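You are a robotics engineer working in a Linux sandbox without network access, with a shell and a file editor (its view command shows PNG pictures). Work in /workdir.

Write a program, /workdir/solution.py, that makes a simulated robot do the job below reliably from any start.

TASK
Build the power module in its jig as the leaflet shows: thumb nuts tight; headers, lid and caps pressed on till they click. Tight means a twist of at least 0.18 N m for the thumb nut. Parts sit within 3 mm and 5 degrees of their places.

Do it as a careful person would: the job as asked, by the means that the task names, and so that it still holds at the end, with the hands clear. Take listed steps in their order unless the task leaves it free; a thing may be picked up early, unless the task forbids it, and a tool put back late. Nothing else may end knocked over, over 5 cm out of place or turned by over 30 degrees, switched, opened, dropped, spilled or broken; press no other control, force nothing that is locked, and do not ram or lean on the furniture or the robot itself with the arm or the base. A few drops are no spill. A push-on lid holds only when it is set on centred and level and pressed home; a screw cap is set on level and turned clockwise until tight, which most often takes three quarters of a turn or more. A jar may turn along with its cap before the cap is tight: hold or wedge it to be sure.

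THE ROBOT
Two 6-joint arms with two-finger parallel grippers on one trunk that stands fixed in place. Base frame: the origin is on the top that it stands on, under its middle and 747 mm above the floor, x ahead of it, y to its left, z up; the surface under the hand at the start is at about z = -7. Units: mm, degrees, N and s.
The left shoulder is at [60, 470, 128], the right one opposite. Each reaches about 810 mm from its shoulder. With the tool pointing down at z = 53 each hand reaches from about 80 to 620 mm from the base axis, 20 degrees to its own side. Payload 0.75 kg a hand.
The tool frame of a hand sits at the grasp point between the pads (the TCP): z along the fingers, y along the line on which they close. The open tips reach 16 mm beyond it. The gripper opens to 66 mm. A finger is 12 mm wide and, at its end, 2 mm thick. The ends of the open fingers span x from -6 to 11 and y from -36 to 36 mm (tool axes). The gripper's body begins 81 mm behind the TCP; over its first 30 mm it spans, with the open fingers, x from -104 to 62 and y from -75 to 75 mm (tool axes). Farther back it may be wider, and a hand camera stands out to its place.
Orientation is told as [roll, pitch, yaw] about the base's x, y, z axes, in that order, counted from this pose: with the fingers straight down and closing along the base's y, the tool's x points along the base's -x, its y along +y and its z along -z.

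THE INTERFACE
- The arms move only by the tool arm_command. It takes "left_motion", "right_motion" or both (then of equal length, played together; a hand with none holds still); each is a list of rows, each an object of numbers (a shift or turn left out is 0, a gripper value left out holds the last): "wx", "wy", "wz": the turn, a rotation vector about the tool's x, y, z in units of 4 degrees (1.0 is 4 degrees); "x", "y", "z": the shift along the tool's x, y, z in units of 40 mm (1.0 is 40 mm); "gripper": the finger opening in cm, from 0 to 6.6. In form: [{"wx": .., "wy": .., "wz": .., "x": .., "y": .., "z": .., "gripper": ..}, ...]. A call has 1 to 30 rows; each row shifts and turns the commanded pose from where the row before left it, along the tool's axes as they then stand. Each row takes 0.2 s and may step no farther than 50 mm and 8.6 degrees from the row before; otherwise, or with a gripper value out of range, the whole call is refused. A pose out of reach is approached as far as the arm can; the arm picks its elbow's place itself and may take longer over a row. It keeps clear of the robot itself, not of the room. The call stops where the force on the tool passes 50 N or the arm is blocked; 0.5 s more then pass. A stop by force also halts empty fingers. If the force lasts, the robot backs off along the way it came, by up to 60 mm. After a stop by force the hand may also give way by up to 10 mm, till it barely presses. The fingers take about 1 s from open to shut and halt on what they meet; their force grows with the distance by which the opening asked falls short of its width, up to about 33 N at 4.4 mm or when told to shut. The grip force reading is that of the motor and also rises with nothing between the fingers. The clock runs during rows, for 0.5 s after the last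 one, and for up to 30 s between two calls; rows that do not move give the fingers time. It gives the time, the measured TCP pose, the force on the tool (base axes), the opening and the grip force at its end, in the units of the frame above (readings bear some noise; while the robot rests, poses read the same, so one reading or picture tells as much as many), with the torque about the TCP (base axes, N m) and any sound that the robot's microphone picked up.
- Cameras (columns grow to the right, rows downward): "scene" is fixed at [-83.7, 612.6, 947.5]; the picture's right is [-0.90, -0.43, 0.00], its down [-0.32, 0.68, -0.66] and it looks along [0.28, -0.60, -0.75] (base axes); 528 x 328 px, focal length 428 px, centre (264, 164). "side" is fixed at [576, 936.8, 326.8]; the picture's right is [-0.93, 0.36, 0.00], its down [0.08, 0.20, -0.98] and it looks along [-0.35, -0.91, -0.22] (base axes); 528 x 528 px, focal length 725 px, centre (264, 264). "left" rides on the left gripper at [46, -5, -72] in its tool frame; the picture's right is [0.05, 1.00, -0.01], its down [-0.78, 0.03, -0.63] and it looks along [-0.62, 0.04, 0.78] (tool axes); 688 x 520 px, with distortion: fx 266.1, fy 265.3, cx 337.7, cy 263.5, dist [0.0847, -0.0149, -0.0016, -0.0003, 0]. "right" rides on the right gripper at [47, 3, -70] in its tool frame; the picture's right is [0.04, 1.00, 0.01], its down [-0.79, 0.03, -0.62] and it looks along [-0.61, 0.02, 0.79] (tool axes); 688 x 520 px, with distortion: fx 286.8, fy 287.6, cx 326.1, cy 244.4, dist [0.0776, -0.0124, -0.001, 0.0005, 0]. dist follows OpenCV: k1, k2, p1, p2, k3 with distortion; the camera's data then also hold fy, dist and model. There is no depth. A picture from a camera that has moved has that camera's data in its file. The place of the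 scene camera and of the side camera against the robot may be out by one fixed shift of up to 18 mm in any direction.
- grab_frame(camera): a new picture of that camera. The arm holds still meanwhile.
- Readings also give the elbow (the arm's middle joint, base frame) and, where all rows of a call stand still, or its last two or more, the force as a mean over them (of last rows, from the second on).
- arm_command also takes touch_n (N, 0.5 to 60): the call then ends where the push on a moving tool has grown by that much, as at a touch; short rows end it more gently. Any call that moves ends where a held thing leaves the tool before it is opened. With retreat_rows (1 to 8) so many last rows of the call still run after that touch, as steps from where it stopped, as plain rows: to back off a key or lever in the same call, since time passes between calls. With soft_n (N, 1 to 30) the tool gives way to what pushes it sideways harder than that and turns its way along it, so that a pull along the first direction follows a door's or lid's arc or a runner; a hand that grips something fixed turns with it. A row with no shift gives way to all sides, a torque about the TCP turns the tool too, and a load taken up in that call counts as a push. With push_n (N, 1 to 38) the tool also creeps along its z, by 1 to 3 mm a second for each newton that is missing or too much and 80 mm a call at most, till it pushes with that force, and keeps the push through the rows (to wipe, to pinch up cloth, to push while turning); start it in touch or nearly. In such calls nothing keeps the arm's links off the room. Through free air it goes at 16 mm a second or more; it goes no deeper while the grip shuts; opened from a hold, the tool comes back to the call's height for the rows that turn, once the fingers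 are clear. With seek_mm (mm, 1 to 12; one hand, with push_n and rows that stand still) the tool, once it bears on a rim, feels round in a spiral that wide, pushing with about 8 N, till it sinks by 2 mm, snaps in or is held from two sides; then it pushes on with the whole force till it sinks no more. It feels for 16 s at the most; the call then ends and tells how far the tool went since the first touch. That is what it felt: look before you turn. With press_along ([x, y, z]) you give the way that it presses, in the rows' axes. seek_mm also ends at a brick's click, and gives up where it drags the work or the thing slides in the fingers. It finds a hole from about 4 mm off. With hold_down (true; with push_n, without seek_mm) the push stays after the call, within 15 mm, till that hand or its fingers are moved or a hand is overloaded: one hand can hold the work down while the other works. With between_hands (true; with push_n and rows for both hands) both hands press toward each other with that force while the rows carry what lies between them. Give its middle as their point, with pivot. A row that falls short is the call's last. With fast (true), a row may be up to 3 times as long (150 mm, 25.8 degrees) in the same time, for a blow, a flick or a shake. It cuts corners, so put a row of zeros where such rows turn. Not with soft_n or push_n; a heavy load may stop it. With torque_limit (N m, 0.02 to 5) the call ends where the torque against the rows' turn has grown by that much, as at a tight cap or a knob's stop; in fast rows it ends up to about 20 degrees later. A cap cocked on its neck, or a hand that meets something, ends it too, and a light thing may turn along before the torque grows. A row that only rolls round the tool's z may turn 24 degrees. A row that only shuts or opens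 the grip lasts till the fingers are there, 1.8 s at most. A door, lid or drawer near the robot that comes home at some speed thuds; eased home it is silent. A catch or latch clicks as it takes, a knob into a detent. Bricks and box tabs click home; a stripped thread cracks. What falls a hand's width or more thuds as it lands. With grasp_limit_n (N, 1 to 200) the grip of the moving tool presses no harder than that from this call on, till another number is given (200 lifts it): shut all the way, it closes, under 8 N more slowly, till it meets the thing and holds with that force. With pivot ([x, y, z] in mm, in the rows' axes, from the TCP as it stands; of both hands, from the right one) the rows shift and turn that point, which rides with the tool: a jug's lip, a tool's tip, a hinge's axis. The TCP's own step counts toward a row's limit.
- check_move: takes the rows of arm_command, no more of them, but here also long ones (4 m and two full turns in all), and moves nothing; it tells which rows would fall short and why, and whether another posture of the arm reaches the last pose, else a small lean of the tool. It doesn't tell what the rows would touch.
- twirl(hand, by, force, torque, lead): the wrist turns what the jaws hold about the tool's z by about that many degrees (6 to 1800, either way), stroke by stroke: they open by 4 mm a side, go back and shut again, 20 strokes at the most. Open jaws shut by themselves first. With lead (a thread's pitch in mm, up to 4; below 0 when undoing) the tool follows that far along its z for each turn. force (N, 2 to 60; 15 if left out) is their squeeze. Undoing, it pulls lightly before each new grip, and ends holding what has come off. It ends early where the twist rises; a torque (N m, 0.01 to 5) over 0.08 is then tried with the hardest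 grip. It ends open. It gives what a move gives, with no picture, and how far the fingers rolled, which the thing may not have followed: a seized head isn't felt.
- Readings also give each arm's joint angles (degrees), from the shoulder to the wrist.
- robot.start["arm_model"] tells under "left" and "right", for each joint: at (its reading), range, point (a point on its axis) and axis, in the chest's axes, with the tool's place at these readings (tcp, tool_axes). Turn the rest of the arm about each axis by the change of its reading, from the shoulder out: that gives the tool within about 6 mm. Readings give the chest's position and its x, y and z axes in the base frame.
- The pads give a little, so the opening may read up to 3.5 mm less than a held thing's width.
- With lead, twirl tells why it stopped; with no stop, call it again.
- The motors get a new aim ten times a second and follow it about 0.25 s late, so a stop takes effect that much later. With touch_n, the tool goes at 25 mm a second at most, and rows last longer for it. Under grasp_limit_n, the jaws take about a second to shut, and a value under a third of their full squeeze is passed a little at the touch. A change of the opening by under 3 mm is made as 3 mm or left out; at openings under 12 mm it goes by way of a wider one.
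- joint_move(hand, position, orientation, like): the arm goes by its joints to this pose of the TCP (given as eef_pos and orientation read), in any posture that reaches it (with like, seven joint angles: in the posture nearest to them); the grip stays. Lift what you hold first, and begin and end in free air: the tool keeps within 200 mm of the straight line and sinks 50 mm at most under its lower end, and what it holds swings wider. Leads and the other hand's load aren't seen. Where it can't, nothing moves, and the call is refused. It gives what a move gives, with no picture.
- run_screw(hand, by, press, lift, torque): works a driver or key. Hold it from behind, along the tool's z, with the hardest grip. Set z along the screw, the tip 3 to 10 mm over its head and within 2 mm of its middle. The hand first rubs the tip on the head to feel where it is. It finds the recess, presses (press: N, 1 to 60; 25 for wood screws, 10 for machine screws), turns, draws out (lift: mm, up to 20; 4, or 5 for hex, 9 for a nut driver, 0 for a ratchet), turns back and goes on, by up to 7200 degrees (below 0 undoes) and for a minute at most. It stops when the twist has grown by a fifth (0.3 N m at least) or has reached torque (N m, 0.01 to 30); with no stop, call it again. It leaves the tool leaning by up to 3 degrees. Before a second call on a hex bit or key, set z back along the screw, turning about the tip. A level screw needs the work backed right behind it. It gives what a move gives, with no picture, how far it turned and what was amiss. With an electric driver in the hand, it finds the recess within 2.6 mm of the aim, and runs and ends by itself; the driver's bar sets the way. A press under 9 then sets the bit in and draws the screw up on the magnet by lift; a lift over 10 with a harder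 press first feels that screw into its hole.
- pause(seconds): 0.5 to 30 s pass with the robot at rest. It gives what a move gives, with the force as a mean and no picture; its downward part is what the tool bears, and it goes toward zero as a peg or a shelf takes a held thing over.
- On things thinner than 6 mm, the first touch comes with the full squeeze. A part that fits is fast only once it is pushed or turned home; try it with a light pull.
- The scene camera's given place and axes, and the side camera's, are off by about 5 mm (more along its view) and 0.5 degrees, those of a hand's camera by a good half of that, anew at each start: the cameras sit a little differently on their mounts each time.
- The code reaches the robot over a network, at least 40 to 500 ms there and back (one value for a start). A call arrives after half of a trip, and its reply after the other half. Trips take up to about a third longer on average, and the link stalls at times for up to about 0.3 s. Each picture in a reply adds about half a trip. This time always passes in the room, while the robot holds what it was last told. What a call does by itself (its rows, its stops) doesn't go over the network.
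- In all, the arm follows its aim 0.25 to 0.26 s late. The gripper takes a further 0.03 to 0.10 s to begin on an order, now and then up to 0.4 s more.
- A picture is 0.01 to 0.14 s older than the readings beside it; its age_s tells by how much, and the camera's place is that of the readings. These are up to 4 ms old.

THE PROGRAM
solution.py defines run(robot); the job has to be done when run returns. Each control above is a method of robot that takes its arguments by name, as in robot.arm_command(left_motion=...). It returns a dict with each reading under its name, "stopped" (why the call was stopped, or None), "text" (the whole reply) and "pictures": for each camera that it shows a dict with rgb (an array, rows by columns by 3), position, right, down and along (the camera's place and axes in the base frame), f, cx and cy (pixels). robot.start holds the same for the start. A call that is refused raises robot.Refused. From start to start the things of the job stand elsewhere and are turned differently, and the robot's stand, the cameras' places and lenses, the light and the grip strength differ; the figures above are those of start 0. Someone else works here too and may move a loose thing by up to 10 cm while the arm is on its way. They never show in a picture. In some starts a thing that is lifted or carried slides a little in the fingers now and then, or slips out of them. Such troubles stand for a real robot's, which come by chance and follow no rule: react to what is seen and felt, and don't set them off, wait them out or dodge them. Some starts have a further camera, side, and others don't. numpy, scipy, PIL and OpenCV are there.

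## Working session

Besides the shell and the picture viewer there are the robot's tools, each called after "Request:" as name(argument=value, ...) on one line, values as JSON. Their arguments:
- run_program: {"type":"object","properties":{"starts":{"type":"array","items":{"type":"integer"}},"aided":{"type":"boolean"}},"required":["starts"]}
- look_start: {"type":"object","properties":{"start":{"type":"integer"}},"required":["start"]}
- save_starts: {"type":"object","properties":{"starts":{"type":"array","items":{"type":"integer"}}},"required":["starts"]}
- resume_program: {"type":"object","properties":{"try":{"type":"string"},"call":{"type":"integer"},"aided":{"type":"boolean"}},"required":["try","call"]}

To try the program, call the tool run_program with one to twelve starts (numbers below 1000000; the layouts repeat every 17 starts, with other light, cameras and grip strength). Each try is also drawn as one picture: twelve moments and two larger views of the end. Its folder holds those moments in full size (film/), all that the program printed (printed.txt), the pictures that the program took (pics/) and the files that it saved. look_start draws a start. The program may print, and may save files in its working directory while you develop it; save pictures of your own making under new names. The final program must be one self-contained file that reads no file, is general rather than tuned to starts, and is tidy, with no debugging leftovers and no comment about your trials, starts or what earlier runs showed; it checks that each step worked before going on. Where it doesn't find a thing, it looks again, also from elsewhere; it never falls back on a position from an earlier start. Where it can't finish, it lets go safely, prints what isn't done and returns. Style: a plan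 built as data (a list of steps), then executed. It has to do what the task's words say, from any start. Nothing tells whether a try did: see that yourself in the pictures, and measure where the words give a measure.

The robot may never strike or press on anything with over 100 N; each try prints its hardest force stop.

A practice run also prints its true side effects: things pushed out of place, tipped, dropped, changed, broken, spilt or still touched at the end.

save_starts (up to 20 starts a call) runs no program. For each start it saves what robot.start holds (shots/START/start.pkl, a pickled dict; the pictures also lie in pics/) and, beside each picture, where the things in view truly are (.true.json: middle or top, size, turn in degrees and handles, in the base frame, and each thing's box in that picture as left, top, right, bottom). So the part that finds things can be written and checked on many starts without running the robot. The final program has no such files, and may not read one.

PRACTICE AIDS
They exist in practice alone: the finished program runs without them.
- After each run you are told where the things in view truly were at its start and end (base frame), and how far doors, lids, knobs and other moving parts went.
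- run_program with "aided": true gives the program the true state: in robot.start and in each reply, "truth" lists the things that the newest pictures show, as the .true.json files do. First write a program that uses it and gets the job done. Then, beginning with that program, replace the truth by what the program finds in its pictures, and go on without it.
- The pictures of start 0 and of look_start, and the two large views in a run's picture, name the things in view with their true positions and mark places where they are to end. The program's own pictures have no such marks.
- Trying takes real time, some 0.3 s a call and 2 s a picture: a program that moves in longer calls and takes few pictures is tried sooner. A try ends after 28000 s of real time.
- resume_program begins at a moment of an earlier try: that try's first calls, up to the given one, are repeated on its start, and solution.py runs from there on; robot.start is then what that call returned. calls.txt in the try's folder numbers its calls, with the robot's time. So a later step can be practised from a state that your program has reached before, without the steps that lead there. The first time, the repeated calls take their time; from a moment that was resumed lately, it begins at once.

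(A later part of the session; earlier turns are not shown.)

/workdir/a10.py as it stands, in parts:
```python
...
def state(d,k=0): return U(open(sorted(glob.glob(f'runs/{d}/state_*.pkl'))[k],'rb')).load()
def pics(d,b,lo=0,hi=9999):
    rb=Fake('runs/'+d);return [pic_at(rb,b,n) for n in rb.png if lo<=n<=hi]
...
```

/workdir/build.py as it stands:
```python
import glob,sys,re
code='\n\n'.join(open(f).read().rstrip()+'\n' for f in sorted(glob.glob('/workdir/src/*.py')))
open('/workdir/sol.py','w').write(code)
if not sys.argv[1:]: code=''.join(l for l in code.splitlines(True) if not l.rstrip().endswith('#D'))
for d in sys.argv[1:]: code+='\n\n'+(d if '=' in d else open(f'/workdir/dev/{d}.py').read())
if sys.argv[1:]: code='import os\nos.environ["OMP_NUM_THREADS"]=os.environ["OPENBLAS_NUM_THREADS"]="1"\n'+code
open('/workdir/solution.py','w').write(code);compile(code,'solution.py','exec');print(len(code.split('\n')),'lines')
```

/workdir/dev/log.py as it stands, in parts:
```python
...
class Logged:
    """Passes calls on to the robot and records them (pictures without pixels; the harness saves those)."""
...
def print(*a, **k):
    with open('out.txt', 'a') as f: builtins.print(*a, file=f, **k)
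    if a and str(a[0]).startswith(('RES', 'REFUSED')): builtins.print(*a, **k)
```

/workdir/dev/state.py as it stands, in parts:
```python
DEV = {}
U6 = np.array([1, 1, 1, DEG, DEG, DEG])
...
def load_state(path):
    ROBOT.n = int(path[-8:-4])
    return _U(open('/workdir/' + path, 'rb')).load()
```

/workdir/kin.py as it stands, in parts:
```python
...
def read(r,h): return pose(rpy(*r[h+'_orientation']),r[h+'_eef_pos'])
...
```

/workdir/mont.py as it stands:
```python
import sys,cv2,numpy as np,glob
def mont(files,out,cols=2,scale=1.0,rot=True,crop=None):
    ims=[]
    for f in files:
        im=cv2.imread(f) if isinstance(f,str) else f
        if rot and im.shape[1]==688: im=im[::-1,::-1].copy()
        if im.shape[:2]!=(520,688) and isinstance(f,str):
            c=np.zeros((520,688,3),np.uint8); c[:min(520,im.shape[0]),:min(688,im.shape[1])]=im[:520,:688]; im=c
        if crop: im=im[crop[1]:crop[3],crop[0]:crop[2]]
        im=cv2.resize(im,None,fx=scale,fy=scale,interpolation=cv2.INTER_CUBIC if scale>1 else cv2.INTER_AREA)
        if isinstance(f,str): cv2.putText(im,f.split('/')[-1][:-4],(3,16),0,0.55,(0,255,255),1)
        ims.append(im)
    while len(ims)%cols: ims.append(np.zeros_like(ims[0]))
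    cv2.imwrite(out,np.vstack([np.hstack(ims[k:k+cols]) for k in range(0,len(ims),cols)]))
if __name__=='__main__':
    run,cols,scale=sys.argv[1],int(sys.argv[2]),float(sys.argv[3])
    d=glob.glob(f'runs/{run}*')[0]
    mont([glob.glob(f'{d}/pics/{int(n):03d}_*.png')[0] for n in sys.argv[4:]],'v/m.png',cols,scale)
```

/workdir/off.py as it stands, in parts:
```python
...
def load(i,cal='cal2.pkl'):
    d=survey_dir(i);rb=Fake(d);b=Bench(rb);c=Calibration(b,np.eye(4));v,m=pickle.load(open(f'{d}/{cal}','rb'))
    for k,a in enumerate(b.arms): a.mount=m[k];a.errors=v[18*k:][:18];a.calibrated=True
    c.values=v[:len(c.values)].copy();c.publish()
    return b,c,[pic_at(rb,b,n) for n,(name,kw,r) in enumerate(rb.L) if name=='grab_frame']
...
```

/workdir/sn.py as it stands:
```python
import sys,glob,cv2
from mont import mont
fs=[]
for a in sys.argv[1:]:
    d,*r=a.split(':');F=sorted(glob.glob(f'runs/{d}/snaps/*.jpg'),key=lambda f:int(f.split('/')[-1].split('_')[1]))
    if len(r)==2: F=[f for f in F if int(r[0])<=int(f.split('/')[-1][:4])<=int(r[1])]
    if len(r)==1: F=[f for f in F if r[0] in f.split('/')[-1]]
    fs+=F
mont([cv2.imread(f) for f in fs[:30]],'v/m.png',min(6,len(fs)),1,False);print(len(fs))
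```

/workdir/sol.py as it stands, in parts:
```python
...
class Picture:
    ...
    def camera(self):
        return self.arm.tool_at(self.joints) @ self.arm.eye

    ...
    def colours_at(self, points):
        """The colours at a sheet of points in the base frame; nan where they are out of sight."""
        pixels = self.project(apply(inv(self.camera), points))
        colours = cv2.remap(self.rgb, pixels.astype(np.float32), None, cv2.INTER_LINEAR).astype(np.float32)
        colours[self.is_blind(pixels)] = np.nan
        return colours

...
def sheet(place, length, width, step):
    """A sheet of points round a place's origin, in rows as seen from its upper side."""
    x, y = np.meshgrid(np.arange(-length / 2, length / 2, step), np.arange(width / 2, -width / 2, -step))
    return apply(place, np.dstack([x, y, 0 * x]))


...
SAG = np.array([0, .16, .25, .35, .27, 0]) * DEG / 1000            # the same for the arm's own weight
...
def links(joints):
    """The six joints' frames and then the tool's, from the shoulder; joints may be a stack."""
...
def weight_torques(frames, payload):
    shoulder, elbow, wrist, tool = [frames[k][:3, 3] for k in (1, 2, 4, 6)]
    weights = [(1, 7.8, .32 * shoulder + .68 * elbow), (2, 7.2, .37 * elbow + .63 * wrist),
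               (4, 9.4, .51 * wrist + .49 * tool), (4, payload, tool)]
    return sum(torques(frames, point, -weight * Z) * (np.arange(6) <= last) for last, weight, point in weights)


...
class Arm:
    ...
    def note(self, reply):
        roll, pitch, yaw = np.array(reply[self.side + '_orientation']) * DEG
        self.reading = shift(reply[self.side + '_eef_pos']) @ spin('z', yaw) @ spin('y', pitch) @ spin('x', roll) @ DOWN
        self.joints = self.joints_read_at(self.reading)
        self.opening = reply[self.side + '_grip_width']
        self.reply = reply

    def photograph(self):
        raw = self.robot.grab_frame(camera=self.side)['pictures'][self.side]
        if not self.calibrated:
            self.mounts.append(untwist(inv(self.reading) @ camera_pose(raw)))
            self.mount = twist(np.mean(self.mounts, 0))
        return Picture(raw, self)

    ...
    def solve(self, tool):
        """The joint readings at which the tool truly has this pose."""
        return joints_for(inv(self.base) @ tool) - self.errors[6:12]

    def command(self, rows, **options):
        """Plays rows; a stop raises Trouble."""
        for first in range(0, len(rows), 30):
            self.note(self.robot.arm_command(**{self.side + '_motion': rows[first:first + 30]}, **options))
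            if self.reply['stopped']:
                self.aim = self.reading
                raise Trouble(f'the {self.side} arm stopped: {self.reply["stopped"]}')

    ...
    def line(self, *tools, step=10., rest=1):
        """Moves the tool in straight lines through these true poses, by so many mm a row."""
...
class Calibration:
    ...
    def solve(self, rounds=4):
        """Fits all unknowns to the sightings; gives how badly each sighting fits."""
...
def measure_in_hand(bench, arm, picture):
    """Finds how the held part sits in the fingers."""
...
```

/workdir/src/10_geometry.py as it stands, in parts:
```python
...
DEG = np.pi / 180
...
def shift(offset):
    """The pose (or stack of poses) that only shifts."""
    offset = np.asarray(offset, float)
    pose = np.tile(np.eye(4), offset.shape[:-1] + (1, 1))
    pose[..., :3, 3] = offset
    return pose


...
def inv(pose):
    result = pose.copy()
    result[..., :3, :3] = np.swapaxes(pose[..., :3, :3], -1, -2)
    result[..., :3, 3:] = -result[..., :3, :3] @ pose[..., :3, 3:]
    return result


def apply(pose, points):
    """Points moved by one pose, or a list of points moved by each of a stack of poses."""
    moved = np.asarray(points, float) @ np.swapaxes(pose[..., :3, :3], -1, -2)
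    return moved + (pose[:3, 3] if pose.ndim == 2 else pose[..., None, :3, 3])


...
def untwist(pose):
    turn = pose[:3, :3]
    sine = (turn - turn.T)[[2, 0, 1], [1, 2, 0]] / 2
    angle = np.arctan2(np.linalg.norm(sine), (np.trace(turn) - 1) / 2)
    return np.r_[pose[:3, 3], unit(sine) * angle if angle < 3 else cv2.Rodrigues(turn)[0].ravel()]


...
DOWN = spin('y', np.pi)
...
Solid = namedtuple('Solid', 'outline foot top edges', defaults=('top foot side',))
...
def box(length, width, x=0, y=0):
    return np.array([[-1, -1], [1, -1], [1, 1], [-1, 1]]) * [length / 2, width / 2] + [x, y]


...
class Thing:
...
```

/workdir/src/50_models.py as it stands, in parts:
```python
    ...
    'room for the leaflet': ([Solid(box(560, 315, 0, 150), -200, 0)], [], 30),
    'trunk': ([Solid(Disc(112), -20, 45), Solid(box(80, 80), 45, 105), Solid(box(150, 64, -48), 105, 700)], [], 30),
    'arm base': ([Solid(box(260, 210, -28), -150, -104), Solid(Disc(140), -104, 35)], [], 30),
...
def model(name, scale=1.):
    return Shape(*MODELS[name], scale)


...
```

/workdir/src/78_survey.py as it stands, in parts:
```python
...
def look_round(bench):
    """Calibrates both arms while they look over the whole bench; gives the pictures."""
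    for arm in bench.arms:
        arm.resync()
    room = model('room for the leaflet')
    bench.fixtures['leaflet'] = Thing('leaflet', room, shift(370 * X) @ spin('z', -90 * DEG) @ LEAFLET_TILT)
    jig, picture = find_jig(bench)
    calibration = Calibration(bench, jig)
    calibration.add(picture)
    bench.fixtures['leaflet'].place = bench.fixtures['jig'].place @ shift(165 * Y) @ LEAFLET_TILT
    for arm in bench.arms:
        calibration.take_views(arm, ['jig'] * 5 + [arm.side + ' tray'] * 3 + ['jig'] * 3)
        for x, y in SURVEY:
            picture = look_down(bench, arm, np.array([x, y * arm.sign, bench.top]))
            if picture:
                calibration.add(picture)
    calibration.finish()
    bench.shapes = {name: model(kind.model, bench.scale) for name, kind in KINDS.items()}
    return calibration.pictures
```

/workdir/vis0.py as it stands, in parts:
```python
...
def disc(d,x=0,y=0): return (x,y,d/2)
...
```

View /workdir/runs/010_start11/film.png

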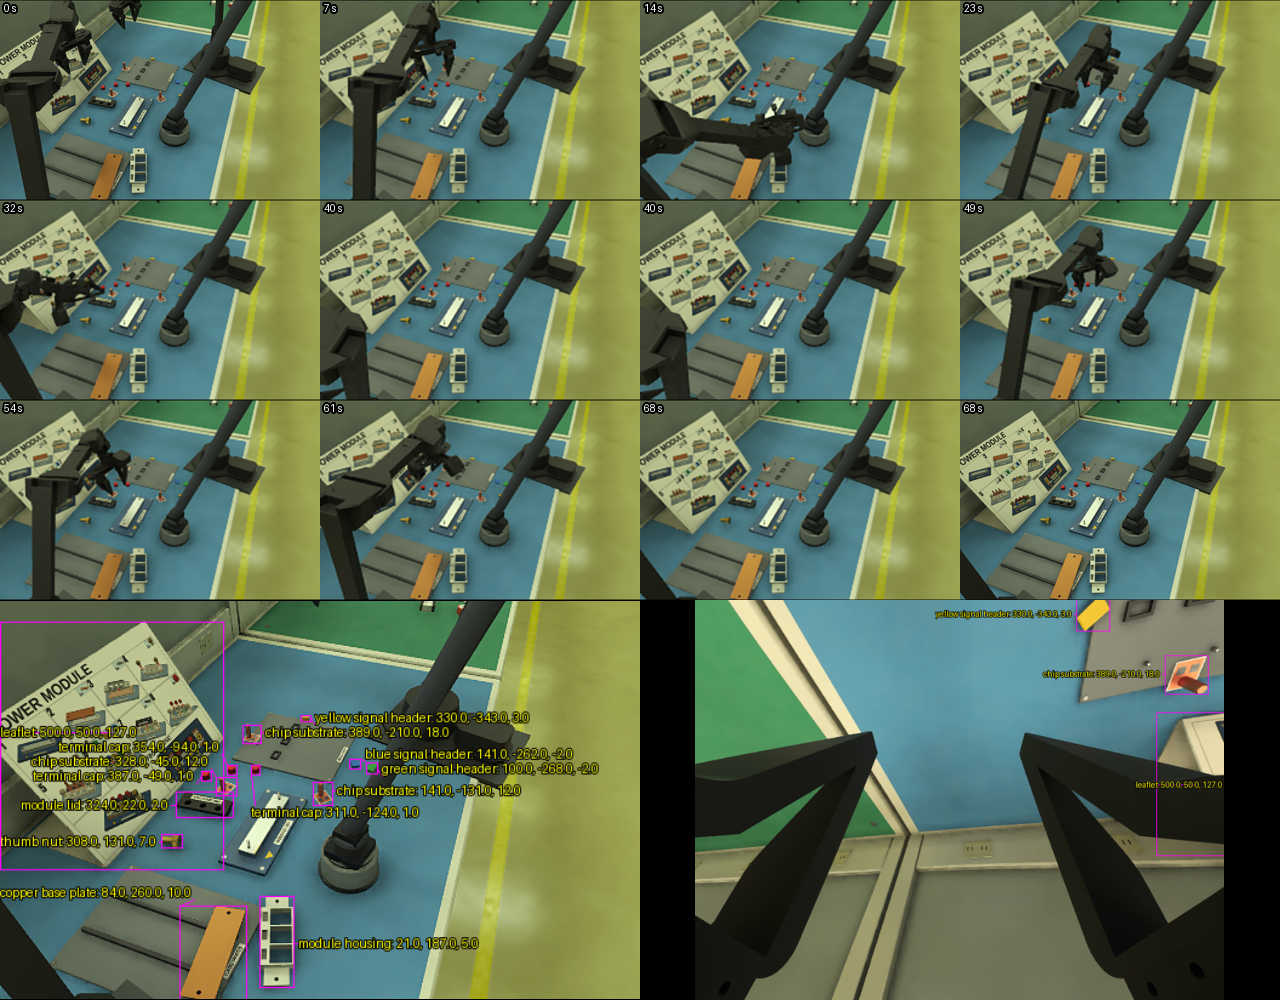

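```bash
cd /workdir && cat > a12.py <<'E'
from off import *
import warnings;warnings.simplefilter('ignore')
ims=[]
for i in (0,2,4,5,8,12):
    b,c,P=load(i);J=b.fixtures['jig'].place;G=sheet(J@shift([0,100,0]),1800,1100,3)
    S=[np.where((apply(inv(p.camera),G)[...,2:]>.45*np.linalg.norm(G-p.camera[:3,3],axis=2)[...,None]),p.colours_at(G),np.nan) for p in P]
    im=np.nan_to_num(np.nanmedian(S,0))[...,::-1].astype(np.uint8).copy()
    for y in (300,400,500): cv2.line(im,(0,(650-y)//3),(30,(650-y)//3),(0,255,255));cv2.line(im,(570,(650-y)//3),(600,(650-y)//3),(0,255,255))
    for x in (-800,-700,-600,600,700,800): cv2.line(im,((900+x)//3,340),((900+x)//3,366),(0,255,255))
    ims.append(im)
mont(ims,'v/m.png',3,1,False)
E
python3 a12.py
```

```text
(no output)
```

View /workdir/v/m.png

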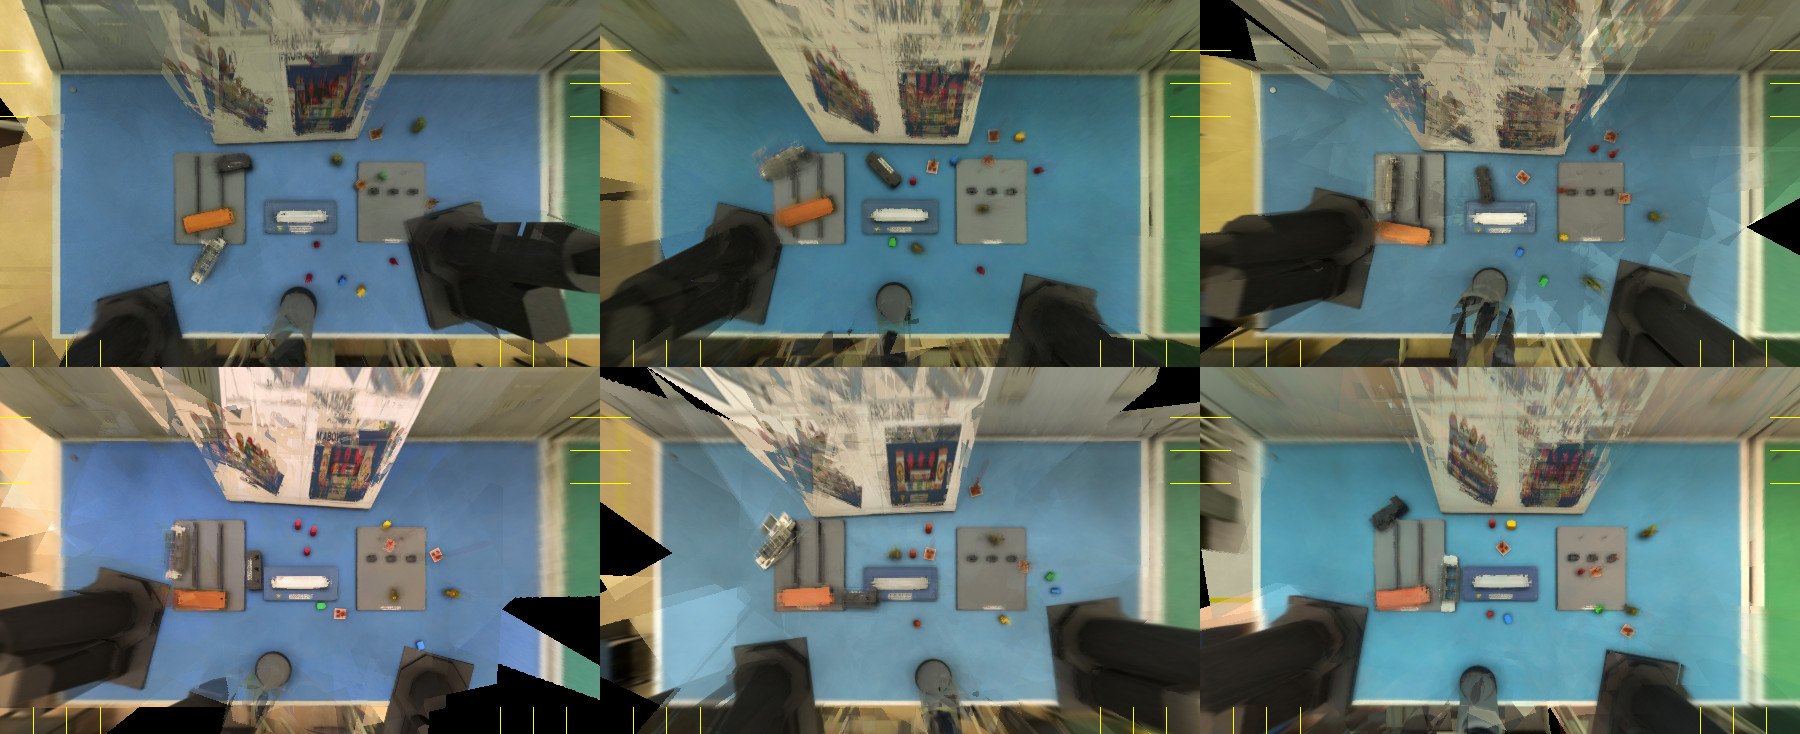

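```bash
cd /workdir
python3 - <<'E'
s=open('src/50_models.py').read()
s=s.replace("    'trunk':","    'wall': ([Solid(box(1800, 100, 0, 460), 0, 900)], [], 100),\n    'trunk':");open('src/50_models.py','w').write(s)
s=open('src/78_survey.py').read()
s=s.replace("    for arm in bench.arms:\n        calibration.take","    bench.fixtures['wall'] = Thing('wall', model('wall'), bench.fixtures['jig'].place)\n    for arm in bench.arms:\n        calibration.take");open('src/78_survey.py','w').write(s)
E
cat >> dev/state.py <<'E'
def resume(robot, table):
    global ROBOT
    ROBOT = Logged(robot); start = int(os.getcwd().split('start')[-1].split('_')[0]); DEV['start'] = start
    d, n = table[start]
    return load_state('runs/%s_start%d/state_%04d.pkl' % (d, start, n))
def odd(r): return ' | '.join(l for l in r['text'].split('\n') if l and not l.startswith(('left', 'right', 'chest')))
E
cat > dev/t2.py <<'E'
def run(robot):
    bench, headers, grasp = resume(robot, {0: ('010', 129), 1: ('010', 128), 5: ('010', 123)})
    arm, (part, hold) = grasp.arm, bench.held
    def show(t): print('RES', t, untwist(inv(grasp.target) @ arm.tool @ hold) / U6, arm.reply[arm.side + '_wrist_force'], odd(arm.reply))
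    show('start')
    for k in range(2):
        try: arm.command([{'x': 0.}] * 2, push_n=10, seek_mm=4, press_along=(arm.aim[:3, :3].T @ -Z).tolist())
        except Trouble as e: pass
        show('seek')
    p = arm.photograph(); measure_in_hand(bench, arm, p); hold = bench.held[1]; show('pic')
    arm.aim = arm.reading
    arm.line(shift(32 * Z) @ arm.tool, step=5); show('up')
    def jm(q):
        aim = arm.shoulder @ links(q - SAG * weight_torques(links(q), arm.payload))[-1]; turn = aim @ DOWN
        angles = np.arctan2(turn[2, 1], turn[2, 2]), -np.arcsin(turn[2, 0]), np.arctan2(turn[1, 0], turn[0, 0])
        try: arm.note(ROBOT.joint_move(hand=arm.side, position=aim[:3, 3].tolist(), orientation=np.degrees(angles).tolist(), like=list(arm.reply[arm.side + '_joint angles']))); arm.aim = aim
        except ROBOT.Refused: pass
    off = np.zeros(6)
    for h in (35, 30, 26, 24, 22, 22):
        tool = shift(h * Z) @ grasp.target @ inv(hold); goal = arm.solve(tool); back = arm.solve(shift(10 * Z) @ tool) - goal
        back = np.where(back < 0, -1, 1) * (abs(back) + np.array([.9, 1.5, 1.2, .5, .5, 1]) * DEG); back[[0, 5]] = abs(back[[0, 5]])
        jm(goal + off + back); jm(goal + off); show('jm %d' % h); off += goal - arm.joints
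E
python3 build.py log state t2
```

```text
1508 lines
```

Request:
resume_program(try="010_start5", call=123)

```text
start 5: the program ran to its end; ended at 242 s after 16 calls; force stops 0; side effects: wj baseplate is still touched; picture: runs/011_start5/film.png
truly, at the start (base frame, mm): copper base plate middle [153.0, 259.0, 14.0], turned -79.0 degrees; module housing middle [266.0, 357.0, 12.0], turned 10.0 degrees; chip substrate middle [446.0, -242.0, 22.0], turned -97.0 degrees; chip substrate middle [213.0, -151.0, 16.0], turned -168.0 degrees; chip substrate middle [456.0, -385.0, 16.0], turned 132.0 degrees; thumb nut middle [311.0, -292.0, 17.0], turned 18.0 degrees; thumb nut middle [357.0, -449.0, 11.0], turned 97.0 degrees; blue signal header middle [182.0, -405.0, 2.0], turned 121.0 degrees; yellow signal header middle [500.0, -218.0, 7.0], turned 67.0 degrees; green signal header middle [221.0, -90.0, 2.0], turned 21.0 degrees; module lid middle [269.0, 125.0, 5.0], turned -165.0 degrees; terminal cap middle [365.0, -8.0, 5.0], turned 79.0 degrees; terminal cap middle [433.0, 38.0, 5.0], turned 34.0 degrees; terminal cap middle [426.0, -11.0, 5.0], turned 50.0 degrees; leaflet middle [588.0, 68.0, 131.0], turned -79.0 degrees
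truly, at the end (base frame, mm): copper base plate middle [266.0, -7.0, 46.0], turned -75.0 degrees; module housing middle [266.0, 357.0, 12.0], turned 10.0 degrees; chip substrate middle [446.0, -242.0, 22.0], turned -97.0 degrees; chip substrate middle [213.0, -151.0, 16.0], turned -168.0 degrees; chip substrate middle [456.0, -385.0, 16.0], turned 132.0 degrees; thumb nut middle [311.0, -292.0, 17.0], turned 18.0 degrees; thumb nut middle [357.0, -449.0, 11.0], turned 97.0 degrees; blue signal header middle [182.0, -405.0, 2.0], turned 121.0 degrees; yellow signal header middle [500.0, -218.0, 7.0], turned 67.0 degrees; green signal header middle [221.0, -90.0, 2.0], turned 21.0 degrees; module lid middle [269.0, 125.0, 5.0], turned -165.0 degrees; terminal cap middle [365.0, -8.0, 5.0], turned 79.0 degrees; terminal cap middle [433.0, 38.0, 5.0], turned 34.0 degrees; terminal cap middle [426.0, -11.0, 5.0], turned 50.0 degrees; leaflet middle [588.0, 68.0, 131.0], turned -79.0 degrees
RES start [ 0.03 -0.59 19.62 -0.26 -0.39  0.03] [1.9, -7.4, 10.2] clock: 215.0
RES seek [-2.32 -0.76  5.57 -0.3   0.61  0.03] [1.7, -1.5, 2.4] clock: 219.9 | the left tool went since the first touch: [0.6, -2.1, -13.9] | stopped in row 2 (left hand): it sank and bears again, or is held from two sides; the commanded pose is now the measured one
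RES seek [-1.24 -0.12 -0.54 -0.24  2.02  0.02] [0.7, -0.5, 0.8] clock: 229.2 | the left tool went since the first touch: [-0.9, 1.2, -6.4] | stopped in row 2 (left hand): it sank and bears again, or is held from two sides; the commanded pose is now the measured one
RES pic [-5.99 -0.07  0.04 -0.23 -0.36  0.08] [0.7, -0.5, 0.8] clock: 229.2 | the left tool went since the first touch: [-0.9, 1.2, -6.4] | stopped in row 2 (left hand): it sank and bears again, or is held from two sides; the commanded pose is now the measured one
RES up [-10.98  -1.48  47.62  -0.83   1.53   0.23] [0.5, -0.2, -8.3] clock: 231.6
RES jm 35 [-4.48 -4.06 48.48 -0.43  1.69 -0.14] [1.0, -1.0, 0.5] clock: 233.3
RES jm 30 [ 0.18 -0.04 30.44 -0.07  0.06 -0.1 ] [1.1, -1.5, 0.1] clock: 235.0
RES jm 26 [-0.23  0.3  26.36  0.02  0.15  0.03] [0.6, -1.9, 0.5] clock: 236.7
RES jm 24 [-0.37 -1.04 24.5  -0.18 -0.15  0.23] [2.5, -2.4, 3.1] clock: 238.4
RES jm 22 [ 0.06 -1.45 23.07  0.01  0.08 -0.24] [3.2, -3.6, 2.7] clock: 240.1
RES jm 22 [ 0.08  0.55 21.47  0.1   0.14  0.37] [2.4, -2.9, 2.9] clock: 241.8
```

Request:
resume_program(try="010_start1", call=128)

```text
start 1: the program ran to its end; ended at 305 s after 16 calls; force stops 0; side effects: wj baseplate is still touched; picture: runs/012_start1/film.png
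truly, at the start (base frame, mm): copper base plate middle [166.0, 255.0, 8.0], turned -83.0 degrees; module housing middle [294.0, 347.0, 8.0], turned -144.0 degrees; chip substrate middle [378.0, -434.0, 11.0], turned -148.0 degrees; chip substrate middle [204.0, -156.0, 11.0], turned 16.0 degrees; chip substrate middle [546.0, -314.0, 11.0], turned -78.0 degrees; thumb nut middle [339.0, -60.0, 6.0], turned 117.0 degrees; thumb nut middle [68.0, -174.0, 6.0], turned 81.0 degrees; blue signal header middle [427.0, -44.0, -4.0], turned 68.0 degrees; green signal header middle [431.0, -440.0, -4.0], turned 52.0 degrees; yellow signal header middle [220.0, -257.0, 2.0], turned -107.0 degrees; module lid middle [391.0, 71.0, 0.0], turned -174.0 degrees; terminal cap middle [465.0, -309.0, 0.0], turned 158.0 degrees; terminal cap middle [354.0, -251.0, 6.0], turned -26.0 degrees; terminal cap middle [31.0, -296.0, 0.0], turned 52.0 degrees; leaflet middle [567.0, 5.0, 125.0], turned -88.0 degrees
truly, at the end (base frame, mm): copper base plate middle [228.0, -14.0, 41.0], turned -87.0 degrees; module housing middle [294.0, 347.0, 8.0], turned -144.0 degrees; chip substrate middle [378.0, -434.0, 11.0], turned -148.0 degrees; chip substrate middle [204.0, -156.0, 11.0], turned 16.0 degrees; chip substrate middle [546.0, -314.0, 11.0], turned -78.0 degrees; thumb nut middle [339.0, -60.0, 6.0], turned 117.0 degrees; thumb nut middle [68.0, -174.0, 6.0], turned 81.0 degrees; blue signal header middle [427.0, -44.0, -4.0], turned 68.0 degrees; green signal header middle [431.0, -440.0, -4.0], turned 52.0 degrees; yellow signal header middle [220.0, -257.0, 2.0], turned -107.0 degrees; module lid middle [391.0, 71.0, 0.0], turned -174.0 degrees; terminal cap middle [465.0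, -309.0, 0.0], turned 158.0 degrees; terminal cap middle [354.0, -251.0, 6.0], turned -26.0 degrees; terminal cap middle [31.0, -296.0, 0.0], turned 52.0 degrees; leaflet middle [567.0, 5.0, 125.0], turned -88.0 degrees
RES start [-2.29 -0.34  6.27 -0.14  0.14  0.02] [0.9, -3.5, 13.6] clock: 262.3
RES seek [-1.23  0.1  -0.49 -0.65  1.58 -0.09] [1.0, -2.6, 2.1] clock: 271.9 | the left tool went since the first touch: [-0.7, 1.3, -6.3] | stopped in row 2 (left hand): it sank and bears again, or is held from two sides; the commanded pose is now the measured one
RES seek [-2.51 -0.23 -1.9  -0.97  1.4   1.71] [-7.7, 22.5, 12.0] clock: 289.5 | the left tool went since the first touch: [0.0, -0.2, -1.3]
RES pic [-1.98 -0.13 -0.45 -0.02  0.09  0.37] [-7.7, 22.5, 12.0] clock: 289.5 | the left tool went since the first touch: [0.0, -0.2, -1.3]
RES up [-9.56 -7.17 37.38 -0.37  2.41  1.97] [0.6, 0.2, -7.7] clock: 292.4
RES jm 35 [-4.99 -3.8  48.48 -0.26  1.69 -0.13] [1.7, -1.8, 0.5] clock: 294.4
RES jm 30 [ 0.24  0.15 29.92 -0.13  0.09  0.07] [0.5, -1.6, 2.2] clock: 296.5
RES jm 26 [ 0.01 -0.23 25.62 -0.04 -0.22  0.27] [1.5, -1.6, 0.7] clock: 298.6
RES jm 24 [ 0.02  0.64 24.42 -0.03  0.08 -0.23] [0.5, -1.2, 0.0] clock: 300.5
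RES jm 22 [ 0.51 -0.27 21.93  0.07  0.08 -0.13] [0.4, -1.7, 0.8] clock: 302.6
RES jm 22 [ 0.01 -0.04 22.23 -0.03  0.08  0.37] [1.6, -1.6, 0.4] clock: 304.6
```

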